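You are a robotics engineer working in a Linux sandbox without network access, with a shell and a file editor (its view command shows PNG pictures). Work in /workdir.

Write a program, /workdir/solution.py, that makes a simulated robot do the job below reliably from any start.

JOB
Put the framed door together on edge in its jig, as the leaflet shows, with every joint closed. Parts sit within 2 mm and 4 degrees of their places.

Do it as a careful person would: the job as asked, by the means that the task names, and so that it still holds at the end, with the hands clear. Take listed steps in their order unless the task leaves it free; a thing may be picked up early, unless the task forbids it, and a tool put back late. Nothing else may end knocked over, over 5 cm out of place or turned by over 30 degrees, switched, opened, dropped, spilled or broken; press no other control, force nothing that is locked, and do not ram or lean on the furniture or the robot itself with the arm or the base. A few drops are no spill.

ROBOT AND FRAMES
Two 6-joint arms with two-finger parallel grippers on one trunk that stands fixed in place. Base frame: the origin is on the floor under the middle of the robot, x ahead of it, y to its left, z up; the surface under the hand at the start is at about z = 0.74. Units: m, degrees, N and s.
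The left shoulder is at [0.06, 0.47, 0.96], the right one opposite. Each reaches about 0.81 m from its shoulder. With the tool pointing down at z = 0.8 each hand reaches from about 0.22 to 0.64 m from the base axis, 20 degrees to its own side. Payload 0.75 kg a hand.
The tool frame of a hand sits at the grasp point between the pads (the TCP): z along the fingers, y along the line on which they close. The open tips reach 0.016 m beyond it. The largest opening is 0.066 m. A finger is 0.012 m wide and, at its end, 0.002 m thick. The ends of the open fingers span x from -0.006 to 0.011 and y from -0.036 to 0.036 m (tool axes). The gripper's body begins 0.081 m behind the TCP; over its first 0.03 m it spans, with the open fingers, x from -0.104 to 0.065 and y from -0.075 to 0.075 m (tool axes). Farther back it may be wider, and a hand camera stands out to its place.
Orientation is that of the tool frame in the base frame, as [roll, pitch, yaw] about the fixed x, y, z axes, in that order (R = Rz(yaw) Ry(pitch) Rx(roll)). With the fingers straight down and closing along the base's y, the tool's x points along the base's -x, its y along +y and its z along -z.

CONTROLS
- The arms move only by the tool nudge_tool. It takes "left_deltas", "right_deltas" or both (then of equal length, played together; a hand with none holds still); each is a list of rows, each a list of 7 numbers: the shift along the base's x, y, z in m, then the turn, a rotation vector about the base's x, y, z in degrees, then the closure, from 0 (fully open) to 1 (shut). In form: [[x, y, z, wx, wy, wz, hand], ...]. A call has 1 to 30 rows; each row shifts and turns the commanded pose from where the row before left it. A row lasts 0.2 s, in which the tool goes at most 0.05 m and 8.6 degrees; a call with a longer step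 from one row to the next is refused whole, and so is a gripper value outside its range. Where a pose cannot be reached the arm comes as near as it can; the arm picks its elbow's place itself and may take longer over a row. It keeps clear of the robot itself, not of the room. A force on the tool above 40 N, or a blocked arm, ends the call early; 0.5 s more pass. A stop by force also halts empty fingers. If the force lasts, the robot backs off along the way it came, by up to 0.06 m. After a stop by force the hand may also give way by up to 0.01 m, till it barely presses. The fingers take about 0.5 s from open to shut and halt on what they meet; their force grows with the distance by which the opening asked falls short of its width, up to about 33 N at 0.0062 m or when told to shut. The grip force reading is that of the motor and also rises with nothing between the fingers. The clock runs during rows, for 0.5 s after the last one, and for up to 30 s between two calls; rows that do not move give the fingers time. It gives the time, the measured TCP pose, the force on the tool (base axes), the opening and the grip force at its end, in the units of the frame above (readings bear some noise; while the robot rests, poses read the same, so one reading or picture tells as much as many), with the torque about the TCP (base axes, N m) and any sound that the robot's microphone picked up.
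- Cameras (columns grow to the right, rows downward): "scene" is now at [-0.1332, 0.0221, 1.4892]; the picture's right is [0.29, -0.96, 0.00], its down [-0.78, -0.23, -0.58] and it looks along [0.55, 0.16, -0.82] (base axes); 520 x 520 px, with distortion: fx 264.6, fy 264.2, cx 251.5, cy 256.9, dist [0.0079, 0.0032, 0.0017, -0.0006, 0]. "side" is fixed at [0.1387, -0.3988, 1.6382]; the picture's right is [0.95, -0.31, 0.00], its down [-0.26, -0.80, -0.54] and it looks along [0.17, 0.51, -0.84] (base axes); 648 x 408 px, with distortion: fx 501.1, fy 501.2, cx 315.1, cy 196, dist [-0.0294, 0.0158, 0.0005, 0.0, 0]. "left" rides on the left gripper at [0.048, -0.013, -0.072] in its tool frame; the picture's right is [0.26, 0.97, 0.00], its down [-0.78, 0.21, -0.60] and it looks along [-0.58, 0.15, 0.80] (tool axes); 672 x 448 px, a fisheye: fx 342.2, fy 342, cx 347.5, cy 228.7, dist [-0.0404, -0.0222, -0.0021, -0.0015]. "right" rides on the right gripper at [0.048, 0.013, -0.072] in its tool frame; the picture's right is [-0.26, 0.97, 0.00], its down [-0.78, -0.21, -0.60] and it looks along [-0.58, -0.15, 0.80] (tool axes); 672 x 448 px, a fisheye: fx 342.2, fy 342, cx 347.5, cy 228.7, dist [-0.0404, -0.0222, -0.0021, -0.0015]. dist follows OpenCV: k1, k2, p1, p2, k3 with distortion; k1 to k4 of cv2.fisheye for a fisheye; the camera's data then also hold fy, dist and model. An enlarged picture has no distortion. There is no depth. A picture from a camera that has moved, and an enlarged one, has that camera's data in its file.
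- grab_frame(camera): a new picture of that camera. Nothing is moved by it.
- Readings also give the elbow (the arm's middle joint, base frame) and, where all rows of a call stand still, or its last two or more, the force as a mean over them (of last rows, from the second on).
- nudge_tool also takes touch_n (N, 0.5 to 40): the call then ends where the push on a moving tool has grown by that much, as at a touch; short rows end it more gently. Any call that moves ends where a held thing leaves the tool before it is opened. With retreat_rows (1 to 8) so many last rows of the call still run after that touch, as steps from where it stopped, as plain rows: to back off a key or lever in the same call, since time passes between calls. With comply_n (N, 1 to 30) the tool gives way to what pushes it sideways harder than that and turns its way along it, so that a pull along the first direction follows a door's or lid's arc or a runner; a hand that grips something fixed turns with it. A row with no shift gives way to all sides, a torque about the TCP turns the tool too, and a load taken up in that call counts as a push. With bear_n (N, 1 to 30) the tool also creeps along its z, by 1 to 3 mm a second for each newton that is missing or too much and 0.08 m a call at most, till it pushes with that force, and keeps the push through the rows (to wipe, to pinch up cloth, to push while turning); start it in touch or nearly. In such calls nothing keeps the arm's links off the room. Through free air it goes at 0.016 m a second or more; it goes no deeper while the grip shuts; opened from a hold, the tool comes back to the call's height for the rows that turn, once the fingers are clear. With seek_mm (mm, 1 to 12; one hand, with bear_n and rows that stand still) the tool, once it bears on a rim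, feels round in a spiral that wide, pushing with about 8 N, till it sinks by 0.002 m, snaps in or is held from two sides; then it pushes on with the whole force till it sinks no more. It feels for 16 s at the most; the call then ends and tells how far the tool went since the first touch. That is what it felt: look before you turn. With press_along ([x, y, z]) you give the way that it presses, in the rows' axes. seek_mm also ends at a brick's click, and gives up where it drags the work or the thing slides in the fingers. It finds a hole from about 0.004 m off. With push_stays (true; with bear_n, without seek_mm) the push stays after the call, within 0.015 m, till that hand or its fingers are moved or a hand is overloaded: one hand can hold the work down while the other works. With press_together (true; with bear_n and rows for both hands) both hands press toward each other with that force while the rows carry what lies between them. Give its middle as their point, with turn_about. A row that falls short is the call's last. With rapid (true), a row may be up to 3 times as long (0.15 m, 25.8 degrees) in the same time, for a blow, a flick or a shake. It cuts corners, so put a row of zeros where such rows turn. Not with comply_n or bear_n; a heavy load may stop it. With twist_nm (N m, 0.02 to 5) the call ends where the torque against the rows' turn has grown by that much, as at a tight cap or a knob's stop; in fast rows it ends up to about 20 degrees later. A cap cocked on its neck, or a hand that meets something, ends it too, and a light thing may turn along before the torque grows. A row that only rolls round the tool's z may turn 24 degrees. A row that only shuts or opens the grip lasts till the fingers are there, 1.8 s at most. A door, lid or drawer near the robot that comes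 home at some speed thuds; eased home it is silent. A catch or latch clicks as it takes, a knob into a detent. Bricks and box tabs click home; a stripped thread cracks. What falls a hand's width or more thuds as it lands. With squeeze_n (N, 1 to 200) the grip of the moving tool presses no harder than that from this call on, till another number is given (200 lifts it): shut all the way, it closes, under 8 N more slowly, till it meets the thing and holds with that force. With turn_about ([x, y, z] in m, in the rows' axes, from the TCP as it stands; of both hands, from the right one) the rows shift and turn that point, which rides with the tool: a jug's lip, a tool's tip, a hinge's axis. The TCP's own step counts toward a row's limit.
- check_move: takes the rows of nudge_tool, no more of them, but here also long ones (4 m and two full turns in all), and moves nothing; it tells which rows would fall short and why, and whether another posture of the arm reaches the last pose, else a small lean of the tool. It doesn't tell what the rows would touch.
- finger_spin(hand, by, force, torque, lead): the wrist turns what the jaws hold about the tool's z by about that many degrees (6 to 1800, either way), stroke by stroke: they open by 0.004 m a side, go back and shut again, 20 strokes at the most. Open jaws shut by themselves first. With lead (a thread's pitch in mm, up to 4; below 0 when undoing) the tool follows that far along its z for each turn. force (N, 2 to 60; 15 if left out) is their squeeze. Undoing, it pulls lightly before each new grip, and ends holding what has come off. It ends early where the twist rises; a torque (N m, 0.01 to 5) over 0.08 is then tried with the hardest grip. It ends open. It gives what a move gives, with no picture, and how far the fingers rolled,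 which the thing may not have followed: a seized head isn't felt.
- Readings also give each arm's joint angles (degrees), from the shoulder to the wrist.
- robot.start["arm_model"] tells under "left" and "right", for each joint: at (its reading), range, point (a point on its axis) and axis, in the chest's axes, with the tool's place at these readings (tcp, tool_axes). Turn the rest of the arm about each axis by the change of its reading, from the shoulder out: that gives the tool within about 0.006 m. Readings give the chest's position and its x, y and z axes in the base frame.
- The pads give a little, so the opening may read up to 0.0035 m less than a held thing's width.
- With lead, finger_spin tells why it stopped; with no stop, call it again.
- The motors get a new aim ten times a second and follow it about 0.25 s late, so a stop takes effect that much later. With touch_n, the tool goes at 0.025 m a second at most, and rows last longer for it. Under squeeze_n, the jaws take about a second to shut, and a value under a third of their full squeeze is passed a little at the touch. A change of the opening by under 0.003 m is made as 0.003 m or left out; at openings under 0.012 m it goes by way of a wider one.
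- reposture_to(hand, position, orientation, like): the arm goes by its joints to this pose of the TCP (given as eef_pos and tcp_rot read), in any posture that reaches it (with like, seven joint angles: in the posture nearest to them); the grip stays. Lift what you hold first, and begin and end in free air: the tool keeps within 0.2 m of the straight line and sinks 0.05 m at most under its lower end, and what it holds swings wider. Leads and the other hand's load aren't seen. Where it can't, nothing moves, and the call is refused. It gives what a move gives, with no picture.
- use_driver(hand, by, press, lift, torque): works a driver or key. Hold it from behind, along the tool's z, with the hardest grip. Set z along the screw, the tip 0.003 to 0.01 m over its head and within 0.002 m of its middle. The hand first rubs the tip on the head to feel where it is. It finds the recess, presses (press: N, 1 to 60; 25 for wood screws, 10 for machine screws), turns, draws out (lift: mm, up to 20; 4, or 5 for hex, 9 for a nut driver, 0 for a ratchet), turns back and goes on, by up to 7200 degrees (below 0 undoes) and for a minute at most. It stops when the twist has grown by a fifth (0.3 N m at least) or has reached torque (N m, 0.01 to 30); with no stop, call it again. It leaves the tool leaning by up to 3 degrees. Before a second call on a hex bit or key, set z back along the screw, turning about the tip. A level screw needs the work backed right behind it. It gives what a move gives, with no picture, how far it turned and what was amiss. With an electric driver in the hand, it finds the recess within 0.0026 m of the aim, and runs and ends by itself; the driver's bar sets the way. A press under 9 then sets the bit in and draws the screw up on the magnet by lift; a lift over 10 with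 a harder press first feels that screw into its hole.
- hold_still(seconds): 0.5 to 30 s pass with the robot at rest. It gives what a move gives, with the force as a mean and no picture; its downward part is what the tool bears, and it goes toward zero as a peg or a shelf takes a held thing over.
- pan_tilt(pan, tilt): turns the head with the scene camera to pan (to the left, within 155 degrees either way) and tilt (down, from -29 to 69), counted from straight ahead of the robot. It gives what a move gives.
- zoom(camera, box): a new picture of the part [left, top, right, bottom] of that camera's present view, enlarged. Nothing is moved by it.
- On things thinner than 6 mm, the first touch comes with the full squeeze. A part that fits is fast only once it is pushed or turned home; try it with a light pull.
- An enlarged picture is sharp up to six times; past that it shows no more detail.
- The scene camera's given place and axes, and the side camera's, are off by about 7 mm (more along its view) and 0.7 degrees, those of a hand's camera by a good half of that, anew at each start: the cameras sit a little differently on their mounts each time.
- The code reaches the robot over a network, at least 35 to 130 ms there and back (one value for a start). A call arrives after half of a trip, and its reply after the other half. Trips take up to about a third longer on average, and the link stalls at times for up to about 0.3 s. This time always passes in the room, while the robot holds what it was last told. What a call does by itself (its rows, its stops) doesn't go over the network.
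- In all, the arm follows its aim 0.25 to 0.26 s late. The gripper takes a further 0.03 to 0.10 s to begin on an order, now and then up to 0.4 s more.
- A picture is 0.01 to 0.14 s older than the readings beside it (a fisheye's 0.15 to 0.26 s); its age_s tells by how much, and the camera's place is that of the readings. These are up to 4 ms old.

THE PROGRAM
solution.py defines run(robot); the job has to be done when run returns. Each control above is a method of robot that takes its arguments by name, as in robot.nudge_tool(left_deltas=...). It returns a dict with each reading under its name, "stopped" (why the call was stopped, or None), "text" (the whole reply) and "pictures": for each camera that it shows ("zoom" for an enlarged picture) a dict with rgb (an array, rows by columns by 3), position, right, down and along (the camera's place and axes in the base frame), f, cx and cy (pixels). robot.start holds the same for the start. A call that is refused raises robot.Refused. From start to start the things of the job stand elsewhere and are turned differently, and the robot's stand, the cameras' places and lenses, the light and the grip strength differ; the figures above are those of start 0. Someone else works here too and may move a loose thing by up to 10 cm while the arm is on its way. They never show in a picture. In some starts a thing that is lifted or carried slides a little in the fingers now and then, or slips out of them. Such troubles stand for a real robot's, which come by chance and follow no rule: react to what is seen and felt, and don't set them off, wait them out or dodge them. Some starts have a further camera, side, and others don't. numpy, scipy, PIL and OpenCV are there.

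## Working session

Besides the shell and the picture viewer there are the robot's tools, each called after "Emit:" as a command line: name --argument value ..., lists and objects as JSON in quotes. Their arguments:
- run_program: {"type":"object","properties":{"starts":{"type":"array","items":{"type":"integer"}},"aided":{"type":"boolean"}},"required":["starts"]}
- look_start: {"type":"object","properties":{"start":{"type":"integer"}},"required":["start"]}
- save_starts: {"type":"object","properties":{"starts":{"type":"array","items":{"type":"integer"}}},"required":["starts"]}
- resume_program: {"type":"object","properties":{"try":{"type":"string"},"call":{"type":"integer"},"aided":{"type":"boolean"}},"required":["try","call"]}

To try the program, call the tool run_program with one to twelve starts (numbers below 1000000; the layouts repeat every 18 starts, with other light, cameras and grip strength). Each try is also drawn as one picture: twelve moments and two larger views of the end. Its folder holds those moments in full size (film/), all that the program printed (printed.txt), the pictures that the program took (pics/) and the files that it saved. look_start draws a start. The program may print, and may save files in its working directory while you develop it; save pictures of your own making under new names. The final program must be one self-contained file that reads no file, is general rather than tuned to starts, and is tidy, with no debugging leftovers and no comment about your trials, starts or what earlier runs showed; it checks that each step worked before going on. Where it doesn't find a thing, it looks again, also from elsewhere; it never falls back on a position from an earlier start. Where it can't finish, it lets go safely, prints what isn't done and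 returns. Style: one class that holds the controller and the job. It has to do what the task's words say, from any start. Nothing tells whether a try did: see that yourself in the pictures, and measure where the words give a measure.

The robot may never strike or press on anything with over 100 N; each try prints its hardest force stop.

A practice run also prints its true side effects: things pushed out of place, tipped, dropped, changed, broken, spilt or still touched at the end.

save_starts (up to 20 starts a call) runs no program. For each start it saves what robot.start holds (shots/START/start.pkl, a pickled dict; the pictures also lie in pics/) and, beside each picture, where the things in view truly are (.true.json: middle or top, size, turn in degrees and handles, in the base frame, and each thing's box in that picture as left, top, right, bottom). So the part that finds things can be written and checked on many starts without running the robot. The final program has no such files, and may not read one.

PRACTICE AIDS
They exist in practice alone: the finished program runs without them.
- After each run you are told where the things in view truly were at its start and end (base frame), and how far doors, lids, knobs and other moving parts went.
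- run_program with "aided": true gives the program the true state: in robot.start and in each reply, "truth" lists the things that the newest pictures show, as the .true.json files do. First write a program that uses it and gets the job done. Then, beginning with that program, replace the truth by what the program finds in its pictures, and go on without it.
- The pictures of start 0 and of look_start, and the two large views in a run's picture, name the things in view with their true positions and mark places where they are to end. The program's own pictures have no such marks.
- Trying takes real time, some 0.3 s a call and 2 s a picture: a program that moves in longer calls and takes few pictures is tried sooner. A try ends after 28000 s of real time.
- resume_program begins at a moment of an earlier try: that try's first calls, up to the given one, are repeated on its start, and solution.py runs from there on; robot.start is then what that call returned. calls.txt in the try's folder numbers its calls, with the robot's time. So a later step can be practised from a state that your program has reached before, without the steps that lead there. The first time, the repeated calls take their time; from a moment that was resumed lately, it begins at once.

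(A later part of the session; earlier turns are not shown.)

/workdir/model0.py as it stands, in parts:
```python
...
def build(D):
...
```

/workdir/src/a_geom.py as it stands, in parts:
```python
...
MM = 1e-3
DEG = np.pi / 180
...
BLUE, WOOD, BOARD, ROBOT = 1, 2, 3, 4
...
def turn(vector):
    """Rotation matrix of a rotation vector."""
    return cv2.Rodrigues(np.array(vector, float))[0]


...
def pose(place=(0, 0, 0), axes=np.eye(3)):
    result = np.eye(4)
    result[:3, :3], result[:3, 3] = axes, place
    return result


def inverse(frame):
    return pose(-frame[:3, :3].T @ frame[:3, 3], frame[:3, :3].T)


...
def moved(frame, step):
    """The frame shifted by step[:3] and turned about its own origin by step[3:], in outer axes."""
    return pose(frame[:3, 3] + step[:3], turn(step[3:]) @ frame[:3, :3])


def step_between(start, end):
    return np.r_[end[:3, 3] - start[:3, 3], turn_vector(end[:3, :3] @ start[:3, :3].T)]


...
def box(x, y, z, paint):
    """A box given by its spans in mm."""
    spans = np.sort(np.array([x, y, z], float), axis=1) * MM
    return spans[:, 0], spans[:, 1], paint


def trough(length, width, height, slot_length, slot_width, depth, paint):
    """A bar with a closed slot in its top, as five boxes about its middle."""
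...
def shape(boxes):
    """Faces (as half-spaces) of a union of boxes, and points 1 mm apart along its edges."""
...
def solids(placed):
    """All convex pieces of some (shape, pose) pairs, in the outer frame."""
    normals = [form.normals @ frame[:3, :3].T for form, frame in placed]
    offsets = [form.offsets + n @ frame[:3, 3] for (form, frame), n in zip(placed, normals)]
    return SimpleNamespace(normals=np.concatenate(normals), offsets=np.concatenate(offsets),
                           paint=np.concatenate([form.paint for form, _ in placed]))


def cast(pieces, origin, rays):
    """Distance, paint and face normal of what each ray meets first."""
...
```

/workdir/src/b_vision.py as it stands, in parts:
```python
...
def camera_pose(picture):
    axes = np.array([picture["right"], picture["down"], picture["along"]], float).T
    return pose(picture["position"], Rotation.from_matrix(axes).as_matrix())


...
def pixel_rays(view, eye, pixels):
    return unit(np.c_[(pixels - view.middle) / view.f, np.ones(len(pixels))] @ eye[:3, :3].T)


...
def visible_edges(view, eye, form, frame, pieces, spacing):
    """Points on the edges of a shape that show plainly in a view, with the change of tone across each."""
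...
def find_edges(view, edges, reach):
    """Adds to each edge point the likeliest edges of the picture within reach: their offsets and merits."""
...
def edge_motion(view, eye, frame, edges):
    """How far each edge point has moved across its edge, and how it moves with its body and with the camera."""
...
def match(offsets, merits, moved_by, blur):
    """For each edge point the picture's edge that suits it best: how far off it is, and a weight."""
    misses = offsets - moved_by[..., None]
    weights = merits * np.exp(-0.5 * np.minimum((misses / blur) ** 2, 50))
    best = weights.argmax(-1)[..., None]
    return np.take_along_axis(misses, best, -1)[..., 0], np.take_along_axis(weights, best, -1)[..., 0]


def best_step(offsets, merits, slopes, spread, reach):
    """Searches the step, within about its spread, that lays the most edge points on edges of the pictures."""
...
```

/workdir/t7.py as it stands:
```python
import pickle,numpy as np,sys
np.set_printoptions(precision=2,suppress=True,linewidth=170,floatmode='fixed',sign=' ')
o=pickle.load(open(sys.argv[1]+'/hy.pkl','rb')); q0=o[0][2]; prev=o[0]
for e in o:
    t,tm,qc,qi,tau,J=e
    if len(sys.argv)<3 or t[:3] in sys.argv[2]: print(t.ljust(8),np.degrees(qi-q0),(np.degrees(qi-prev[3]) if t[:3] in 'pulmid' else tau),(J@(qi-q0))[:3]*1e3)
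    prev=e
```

```bash
cd /workdir && python3 t7.py runs/011_start7
```

```text
rest     [ 0.37  0.43  1.09 -0.61 -0.06  0.54] [ 0.47  0.35  0.97 -0.02  0.65  0.00] [ -4.81   1.10 -10.93]
still    [ 0.35  0.45  1.04 -0.58 -0.05  0.53] [ 0.31  0.42  0.80 -0.05  0.51  0.02] [ -4.60   1.08 -10.82]
still    [ 0.34  0.46  1.02 -0.58 -0.05  0.53] [ 0.36 -0.14  0.72 -0.01  0.68  0.02] [ -4.51   1.08 -10.82]
still    [ 0.33  0.46  1.01 -0.57 -0.05  0.53] [ 0.29  0.34  1.05 -0.11  0.74  0.01] [ -4.41   1.09 -10.73]
j0+      [ 0.34  0.49  0.96 -0.56 -0.07  0.53] [ 0.08  0.03  0.64 -0.10  0.53  0.02] [ -4.22   0.90 -10.64]
j0+      [ 0.33  0.50  0.91 -0.56 -0.04  0.54] [ 0.07  0.41  0.97 -0.15  0.62 -0.00] [ -4.11   0.89 -10.54]
j0+      [ 0.33  0.62  0.90 -0.34  0.13  0.14] [ 0.04  0.03  0.92 -0.17  0.72  0.03] [ -4.93   0.50 -11.32]
j0+      [ 0.32  0.65  0.75 -0.35  0.25  0.16] [ 0.13 -0.10  0.72 -0.06  0.62  0.01] [ -4.71   0.39 -10.82]
j0+      [ 0.31  0.63  0.75 -0.38  0.28  0.12] [ 0.53  0.12  0.86 -0.05  0.67 -0.05] [ -4.69   0.57 -10.62]
j0+      [ 0.31  0.65  0.68 -0.38  0.30  0.13] [ 0.74  0.60  1.37 -0.01  0.88  0.00] [ -4.48   0.47 -10.43]
j0+      [ 0.32  0.66  0.67 -0.38  0.29  0.13] [-0.21 -0.01  0.44 -0.14  0.39 -0.01] [ -4.48   0.37 -10.43]
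j0+      [ 0.32  0.67  0.65 -0.37  0.28  0.14] [ 0.04 -0.17  0.00 -0.04  0.09 -0.05] [ -4.39   0.28 -10.43]
j0+      [ 0.33  0.68  0.64 -0.37  0.27  0.14] [-0.05  0.16  0.55 -0.12  0.39 -0.03] [ -4.39   0.18 -10.43]
j0+      [ 0.44  0.71  0.63 -0.38  0.24  0.24] [-0.39  0.27  0.74 -0.27  0.46 -0.04] [ -4.80  -0.61 -10.63]
j0+      [ 0.44  0.70  0.62 -0.37 -0.15  0.10] [-0.54 -0.37 -0.11 -0.19  0.09 -0.01] [ -3.60  -1.22 -10.36]
j0+      [ 0.60  0.73  0.60 -0.35 -0.18  0.07] [ 0.17 -0.49 -0.15  0.10  0.08 -0.02] [ -4.32  -2.50 -10.47]
still    [ 0.62  0.74  0.60 -0.35 -0.19  0.07] [-0.30 -0.58 -0.20 -0.02  0.05  0.03] [ -4.42  -2.60 -10.56]
j4+      [ 0.63  0.75  0.59 -0.34 -0.17  0.08] [-0.18  0.18  0.24 -0.08  0.08  0.02] [ -4.51  -2.70 -10.57]
j4+      [ 0.67  0.74  0.64 -0.36 -0.29  0.09] [-0.01 -0.51 -0.80  0.14 -0.41 -0.01] [ -4.51  -3.00 -10.76]
j4+      [ 0.68  0.75  0.62 -0.37  0.47  0.06] [-0.15  0.27  1.05 -0.20  0.67  0.03] [ -6.91  -2.07 -11.02]
j4+      [ 0.69  0.78  0.57 -0.37  0.49  0.07] [-0.15  0.45  0.89 -0.18  0.51  0.02] [ -6.80  -2.18 -11.01]
j4+      [ 0.69  0.77  0.55 -0.37  0.49  0.07] [-0.11  0.03  0.64 -0.11  0.50  0.01] [ -6.80  -2.28 -10.92]
j4+      [ 0.69  0.79  0.54 -0.33  0.47  0.06] [-0.30  0.15  0.61 -0.20  0.39 -0.01] [ -6.71  -2.38 -10.92]
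j4+      [ 0.69  0.80  0.54 -0.33  0.46  0.06] [-0.44 -0.01 -0.14 -0.13 -0.12  0.04] [ -6.71  -2.47 -11.02]
j4+      [ 0.72  0.80  0.56 -0.36  0.47  0.07] [-0.41 -0.21 -0.26 -0.06 -0.11  0.02] [ -6.91  -2.47 -11.21]
still    [ 0.73  0.79  0.60 -0.36  0.43  0.07] [ 0.10 -0.28 -0.49  0.12 -0.25 -0.00] [ -7.02  -2.55 -11.31]
j5+      [ 0.73  0.80  0.73 -0.36  0.28  0.05] [-0.16 -0.37 -0.77  0.06 -0.44 -0.02] [ -6.94  -2.45 -12.02]
j5+      [ 0.74  0.78  0.77 -0.36  0.29  0.05] [-0.36 -0.09 -0.20 -0.12 -0.16 -0.03] [ -7.23  -2.45 -12.11]
j5+      [ 0.73  0.77  0.82 -0.24  0.26  0.06] [-0.36 -0.21 -0.35 -0.12 -0.20 -0.05] [ -7.44  -2.65 -12.11]
j5+      [ 0.77  0.80  0.76 -0.31  0.35  0.15] [-0.24  0.12  0.22 -0.14  0.09 -0.01] [ -7.64  -2.75 -12.20]
j5+      [ 0.78  0.81  0.75 -0.30  0.34  0.15] [ 0.04 -0.04  0.13 -0.05  0.11 -0.03] [ -7.64  -2.85 -12.20]
j5+      [ 0.79  0.80  0.76 -0.30  0.35  0.16] [-0.04 -0.31 -0.21 -0.01 -0.02 -0.03] [ -7.73  -2.85 -12.20]
j5+      [ 0.77  0.80  0.76 -0.07  0.73  0.44] [ 0.11 -0.03  0.20 -0.06  0.15 -0.05] [ -9.14  -2.83 -12.05]
j5+      [ 0.77  0.80  0.76 -0.07  0.73  0.44] [ 0.49  0.14  0.66 -0.01  0.48 -0.06] [ -9.14  -2.83 -12.05]
still    [ 0.77  0.81  0.73 -0.07  0.72  0.44] [ 0.01  0.22  0.34 -0.08  0.17 -0.04] [ -9.04  -2.93 -11.96]
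j3+      [ 0.77  0.81  0.73 -0.07  0.72  0.44] [ 0.06 -0.23 -0.13  0.01  0.04 -0.05] [ -9.04  -2.93 -11.96]
j3+      [ 0.76  0.83  0.71 -0.05  0.76  0.54] [-0.11 -0.11  0.56 -0.16  0.49 -0.04] [ -9.04  -2.93 -11.96]
j3+      [ 0.77  0.84  0.66 -0.05  0.79  0.55] [-0.21  0.32  0.19 -0.21 -0.03 -0.05] [ -9.03  -3.04 -11.86]
j3+      [ 0.78  0.85  0.65 -0.05  0.79  0.55] [-0.05  0.38  0.68 -0.16  0.37 -0.04] [ -9.03  -3.14 -11.87]
j3+      [ 0.78  0.86  0.61 -0.04  0.84  0.74] [ 0.28  0.24  1.14 -0.11  0.82 -0.03] [ -9.04  -3.13 -11.76]
j3+      [ 0.76  0.86  0.57  0.54  0.83  0.73] [ 0.39  0.19  0.59  0.02  0.39  0.04] [ -9.55  -4.74 -10.76]
still    [ 0.77  0.88  0.52  0.54  0.86  0.74] [ 0.06  0.05  0.40 -0.05  0.30  0.03] [ -9.54  -4.84 -10.66]
down     [ 0.78  1.97  0.57  0.52  0.60  0.73] [-0.27 -0.74 -0.01 -0.05  0.34  0.01] [ -9.09  -5.01 -20.61]
up       [ 0.79  1.54  0.53  0.33  0.95  0.77] [-0.02  0.64 -0.01 -0.04 -0.31  0.02] [ -9.78  -4.24 -16.89]
down     [ 0.80  1.84  0.52  0.41  0.80  0.75] [-0.51 -0.40 -0.07 -0.10  0.11  0.02] [ -9.46  -4.71 -19.39]
up       [ 0.78  1.48  0.55  0.44  0.65  0.74] [-0.20  0.37 -0.49 -0.01 -0.55 -0.00] [ -8.96  -4.88 -16.24]
down     [ 0.78  1.74  0.83  0.44  0.21  0.74] [-0.08 -0.72 -0.59  0.13 -0.12  0.03] [ -8.68  -4.81 -20.03]
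up       [ 0.81  1.41  0.75  0.43  0.58  0.73] [-0.17  0.58 -0.19 -0.02 -0.39  0.01] [ -9.58  -4.66 -16.72]
down     [ 0.80  1.74  0.74  0.49  0.48  0.75] [ 0.31 -0.29  0.07  0.08  0.23 -0.02] [ -9.36  -4.92 -19.52]
up       [ 0.80  1.60  0.70  0.50  0.80  0.74] [-0.04  0.97  0.24 -0.06 -0.31 -0.00] [-10.22  -4.62 -18.07]
down     [ 0.80  2.14  0.66  0.44  0.86  0.76] [ 0.30  0.39  0.89 -0.01  0.54  0.01] [-10.36  -4.34 -22.82]
still    [ 0.79  2.17  0.65  0.46  0.88  0.75] [ 0.27 -0.42  0.37  0.03  0.49  0.01] [-10.38  -4.33 -23.02]
up       [ 0.80  1.20  0.65  0.49  0.58  0.73] [-0.46 -0.25 -1.24  0.04 -0.89  0.00] [ -9.21  -5.01 -14.26]
still    [ 0.80  1.18  0.68  0.50  0.55  0.72] [-0.60 -0.08 -0.88 -0.05 -0.69  0.05] [ -9.22  -5.00 -14.16]
down     [ 0.84  1.95  0.66  0.32  0.82  0.74] [ 0.16  0.29  0.79 -0.08  0.51 -0.02] [-10.21  -4.36 -21.24]
still    [ 0.83  1.99  0.66  0.34  0.86  0.72] [-0.15 -0.32  0.24 -0.10  0.30 -0.04] [-10.32  -4.26 -21.63]
up       [ 0.81  1.65  0.65  0.31  0.89  0.74] [ 0.06  0.38 -0.07  0.04 -0.21 -0.01] [-10.12  -4.12 -18.57]
still    [ 0.81  1.51  0.65  0.28  0.75  0.72] [-0.50  0.51 -0.27 -0.09 -0.47  0.04] [ -9.59  -4.25 -17.30]
down     [ 0.81  2.07  0.67  0.45  0.58  0.72] [ 0.16 -0.63 -0.22  0.15  0.16  0.01] [ -9.55  -4.87 -22.18]
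still    [ 0.82  2.11  0.66  0.42  0.57  0.73] [ 0.11 -0.64 -0.18  0.13  0.19  0.01] [ -9.47  -4.85 -22.48]
up       [ 0.80  1.61  0.65  0.40  0.45  0.72] [-0.73  0.51 -0.37 -0.17 -0.58  0.00] [ -8.81  -4.95 -17.94]
still    [ 0.82  1.59  0.65  0.41  0.46  0.73] [-0.56  0.74 -0.41 -0.10 -0.72 -0.02] [ -8.91  -5.05 -17.75]
down     [ 0.83  1.81  0.71  0.40  0.25  0.73] [ 0.10 -0.92 -0.60  0.17 -0.03 -0.01] [ -8.60  -5.31 -20.06]
still    [ 0.84  1.86  0.68  0.41  0.24  0.73] [-0.01 -0.78 -0.55  0.11 -0.06  0.01] [ -8.50  -5.40 -20.36]
up       [ 0.82  1.54  0.72  0.41  0.39  0.72] [ 0.32 -0.07 -0.62  0.20 -0.46 -0.03] [ -9.01  -5.05 -17.76]
still    [ 0.83  1.51  0.72  0.41  0.45  0.73] [ 0.10  0.56  0.12 -0.07 -0.15 -0.05] [ -9.20  -5.05 -17.44]
```

```bash
cd /workdir
rm -f src/m_dims.py
cat > src/d_things.py <<'EOF'


# ---------------------------------------------------------------- the things and the robot's own shape

def board_boxes():
    """The board with its holders and fences, about the middle of its top: x along it, y away from the robot."""
    boxes = [box((-350, 350), (-170, 170), (-18, 0), BOARD)]
    for end in (-1, 1):
        boxes.append(box((-100, 100), (50 + 41 * end, 50 + 52.6 * end), (0, 10), WOOD))
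        boxes.append(box((166 * end, 177.6 * end), (25, 75), (0, 10), WOOD))
        for side in (-1, 1):
            boxes.append(box((-275 + 4 * side, -275 + 15.6 * side), (50 + 58 * end, 50 + 82 * end), (0, 16), WOOD))
            for middle in (-175, 175):
                boxes.append(box((middle + 88 * end, middle + 112 * end), (-100 + 10.5 * side, -100 + 22 * side),
                                 (0, 16), WOOD))
    return boxes


def rail_boxes():
    """An upright rail with its groove toward x."""
    boxes = [box((-25, 12), (-9.5, 9.5), (-48, 48), BLUE)]
    for side in (-1, 1):
        boxes.append(box((-25, 25), (3.3 * side, 9.5 * side), (-48, 48), BLUE))
        boxes.append(box((-18.5, 12), (-2.9, 2.9), (48 * side, 60 * side), WOOD))
    return boxes


STILE = shape(trough(296, 19, 50, 284, 6.6, 13, BLUE))
RAIL = shape(rail_boxes())
FORMS = {"board": shape(board_boxes()), "jig": shape(trough(330, 80, 35, 297.2, 20.2, 20, WOOD)),
         "lower stile": STILE, "first rail": RAIL, "second rail": RAIL,
         "panel": shape([box((-110.5, 110.5), (-3, 3), (-60, 60), BLUE)]), "upper stile": STILE}
PARTS = list(FORMS)[2:]
# Where the board has places for the things, in its own frame.
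HOMES = {"board": pose(), "jig": pose((0, 0.05, 0.0175)), "lower stile": pose((-0.175, -0.1, 0.025)),
         "first rail": pose((0.222, 0.06, 0.0095), turn(90 * DEG * X)),
         "second rail": pose((0.307, 0.06, 0.0095), turn(90 * DEG * X)),
         "panel": pose((-0.275, 0.05, 0.06), turn(90 * DEG * Z)),
         "upper stile": pose((0.175, -0.1, 0.025), turn(np.pi * X))}

# A finger in the tool's frame, from its inner face outward: (z from, z to, x from, x to, thickness).
FINGER_SLICES = ((6, 16.5, -7.5, 11.5, 5), (-6, 6, -10, 13, 8), (-20, -6, -14, 16, 11), (-36, -20, -19, 20, 15),
                 (-55, -36, -25, 25, 20), (-82, -55, -28, 28, 26))
FINGERS = [shape([box((a, b), (0, side * thick), (low, high), ROBOT) for low, high, a, b, thick in FINGER_SLICES])
           for side in (-1, 1)]
PALM = shape([box((-28, 28), (-76, 76), (-116, -80), ROBOT), box((-32, 32), (-35, 35), (-225, -116), ROBOT),
              box((-106, -28), (-27, 27), (-150, -88), ROBOT), box((28, 68), (-27, 27), (-98, -66), ROBOT)])
LINK = shape([box((-25, 325), (-42, 42), (-35, 35), ROBOT)])
EOF
cat > src/e_fit.py <<'EOF'


def belief(mean, spread, parent=None):
    """A pose expected within a spread (a covariance, or mm and degrees by axis), alone or riding on a parent."""
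    if np.ndim(spread) == 1:
        axes = np.kron(np.eye(2), mean[:3, :3] if parent is None else parent[1][:3, :3] @ mean[:3, :3])
        spread = axes @ np.diag((np.array(spread) * np.repeat([MM, DEG], 3)) ** 2) @ axes.T
    return SimpleNamespace(mean=mean, spread=spread, parent=parent and parent[0])


def gather_edges(views, poses, names, hiding, reach, spacing):
    """The edges of the named things that should show in the views, with the pictures' edges near them."""
    pieces = solids([(FORMS[name], poses[name]) for name in FORMS if name in poses] + hiding)
    found = []
    for view, name in itertools.product(views, names):
        edges = visible_edges(view, poses[view.camera], FORMS[name], poses[name], pieces, spacing)
        if len(edges.local):
            find_edges(view, edges, reach)
            edges.view, edges.name = view, name
            found.append(edges)
    return found


def rough_fit(views, poses, names, hiding, key, spread, reach):
    """Moves one camera or thing to where, within reach pixels, the named things' edges suit the views best."""
    found = gather_edges(views, poses, names, hiding, reach, 14)
    if found:
        slopes = [edge_motion(e.view, poses[e.view.camera], poses[e.name], e)[1 if e.name == key else 2] for e in found]
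        step = best_step(np.concatenate([e.offsets for e in found]), np.concatenate([e.merits for e in found]),
                         np.concatenate(slopes), np.linalg.cholesky(spread), reach)
        poses[key] = moved(poses[key], step)


def fine_fit(views, poses, names, hiding, beliefs, spacing=6):
    """Fits all poses that have a belief to the views together. Tells how well each thing's edges were found."""
    slot = {key: slice(6 * index, 6 * index + 6) for index, key in enumerate(beliefs)}
    found = gather_edges(views, poses, names, hiding, 8, spacing)
    for blur in (3, 3, 2, 2, 1.3, 1.3, 1, 0.8, 0.8):
        slopes, misses = [], []
        for key, prior in beliefs.items():
            slope, mean = np.zeros((6, 6 * len(slot))), prior.mean
            slope[:, slot[key]] = np.eye(6)
            if prior.parent:
                mean = poses[prior.parent] @ mean
                lever = np.cross(mean[:3, 3] - poses[prior.parent][:3, 3], np.eye(3))
                slope[:, slot[prior.parent]] = -np.block([[np.eye(3), lever], [np.zeros((3, 3)), np.eye(3)]])
            scale = np.linalg.inv(np.linalg.cholesky(prior.spread))
            slopes.append(scale @ slope)
            misses.append(scale @ step_between(poses[key], mean))
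        for edges in found:
            camera = edges.view.camera
            moved_by, with_body, with_eye = edge_motion(edges.view, poses[camera], poses[edges.name], edges)
            edges.miss, edges.weight = match(edges.offsets, edges.merits, moved_by, blur)
            slope = np.zeros((len(moved_by), 6 * len(slot)))
            for key, block in ((edges.name, with_body), (camera, with_eye)):
                if key in slot:
                    slope[:, slot[key]] = block
            scale = np.sqrt(edges.weight * min(1, 150 / len(moved_by)))
            slopes.append(slope * scale[:, None])
            misses.append(edges.miss * scale)
        slopes, misses = np.concatenate(slopes), np.concatenate(misses)
        spread = np.linalg.inv(slopes.T @ slopes)
        step = spread @ slopes.T @ misses
        for key in slot:
            poses[key] = moved(poses[key], step[slot[key]])
    fit = SimpleNamespace(edges=found, spread={key: spread[slot[key], slot[key]] for key in slot}, hits={}, counts={})
    for edges in found:
        for key in (edges.name, edges.view.camera):
            fit.hits[key] = fit.hits.get(key, 0) + np.sum((np.abs(edges.miss) < 1.2) & (edges.weight > 0.03))
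            fit.counts[key] = fit.counts.get(key, 0) + len(edges.miss)
    return fit


def agreement(fit, key):
    """The share of a thing's or camera's edge points that lie on edges of the pictures."""
    return fit.hits.get(key, 0) / (fit.counts.get(key, 0) + 5)
EOF
python3 - <<'EOF'
import re
s=open('/workdir/src/a_geom.py').read()
print(len(s.splitlines()))
EOF
cat > lib.py <<'EOF'
import glob,json,pickle,time,sys
for f in sorted(glob.glob('/workdir/src/[a-x]_*.py')): exec(compile(open(f).read(),f,'exec'))
np.set_printoptions(precision=2,suppress=True,linewidth=170)
U=np.r_[[1e3]*3,[1/DEG]*3]
def load(f):
    p=json.load(open(f[:-4]+'.json')); p['rgb']=cv2.imread(f)[...,::-1].copy(); return p
def bgr(v): return np.ascontiguousarray(np.clip(v.image[...,::-1],0,255)).astype(np.uint8)
def outline(im,v,eye,placed,col=(0,255,255)):
    H,W=im.shape[:2]; u,w=np.meshgrid(np.arange(0,W,2),np.arange(0,H,2)); px=np.c_[u.ravel(),w.ravel()]
    m=(cast(solids(placed),eye[:3,3],pixel_rays(v,eye,px))[1]>0).reshape(u.shape).astype(np.uint8)
    c,_=cv2.findContours(cv2.resize(m,(W,H),interpolation=cv2.INTER_NEAREST),cv2.RETR_LIST,cv2.CHAIN_APPROX_NONE); cv2.drawContours(im,c,-1,col,1); return im
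EOF
cat > t9.py <<'EOF'
from lib import *
ims=[]
st=pickle.load(open('shots/6/start.pkl','rb')); A=pickle.load(open('v/cal.pkl','rb'))
def tool(r,h): return pose(r[h+'_eef_pos'],Rotation.from_euler('xyz',r[h+'_tcp_rot'],degrees=True).as_matrix())
for s,i in ((6,3),(6,22),(7,3),(13,22)):
    st,T,res=A[s]; h,r,V,Tc,T0,ql=res[i]
    M=inverse(tool(st,h))@camera_pose(st['pictures'][h]); print(M[:3,3])
    v=V[0]; im=bgr(v); im=(255*(im/255.)**.6).astype(np.uint8)
    ims.append(outline(im,v,M,[(f,pose((0,sd*.033,0))) for f,sd in zip(FINGERS,(-1,1))]))
cv2.imwrite('v/a.png',cv2.resize(np.vstack([np.hstack(ims[:2]),np.hstack(ims[2:])]),None,fx=.8,fy=.8,interpolation=cv2.INTER_AREA))
EOF
python3 t9.py
```

```text
125
[ 0.05 -0.01 -0.07]
[ 0.05  0.01 -0.07]
[ 0.05 -0.01 -0.07]
[ 0.05  0.01 -0.07]
```

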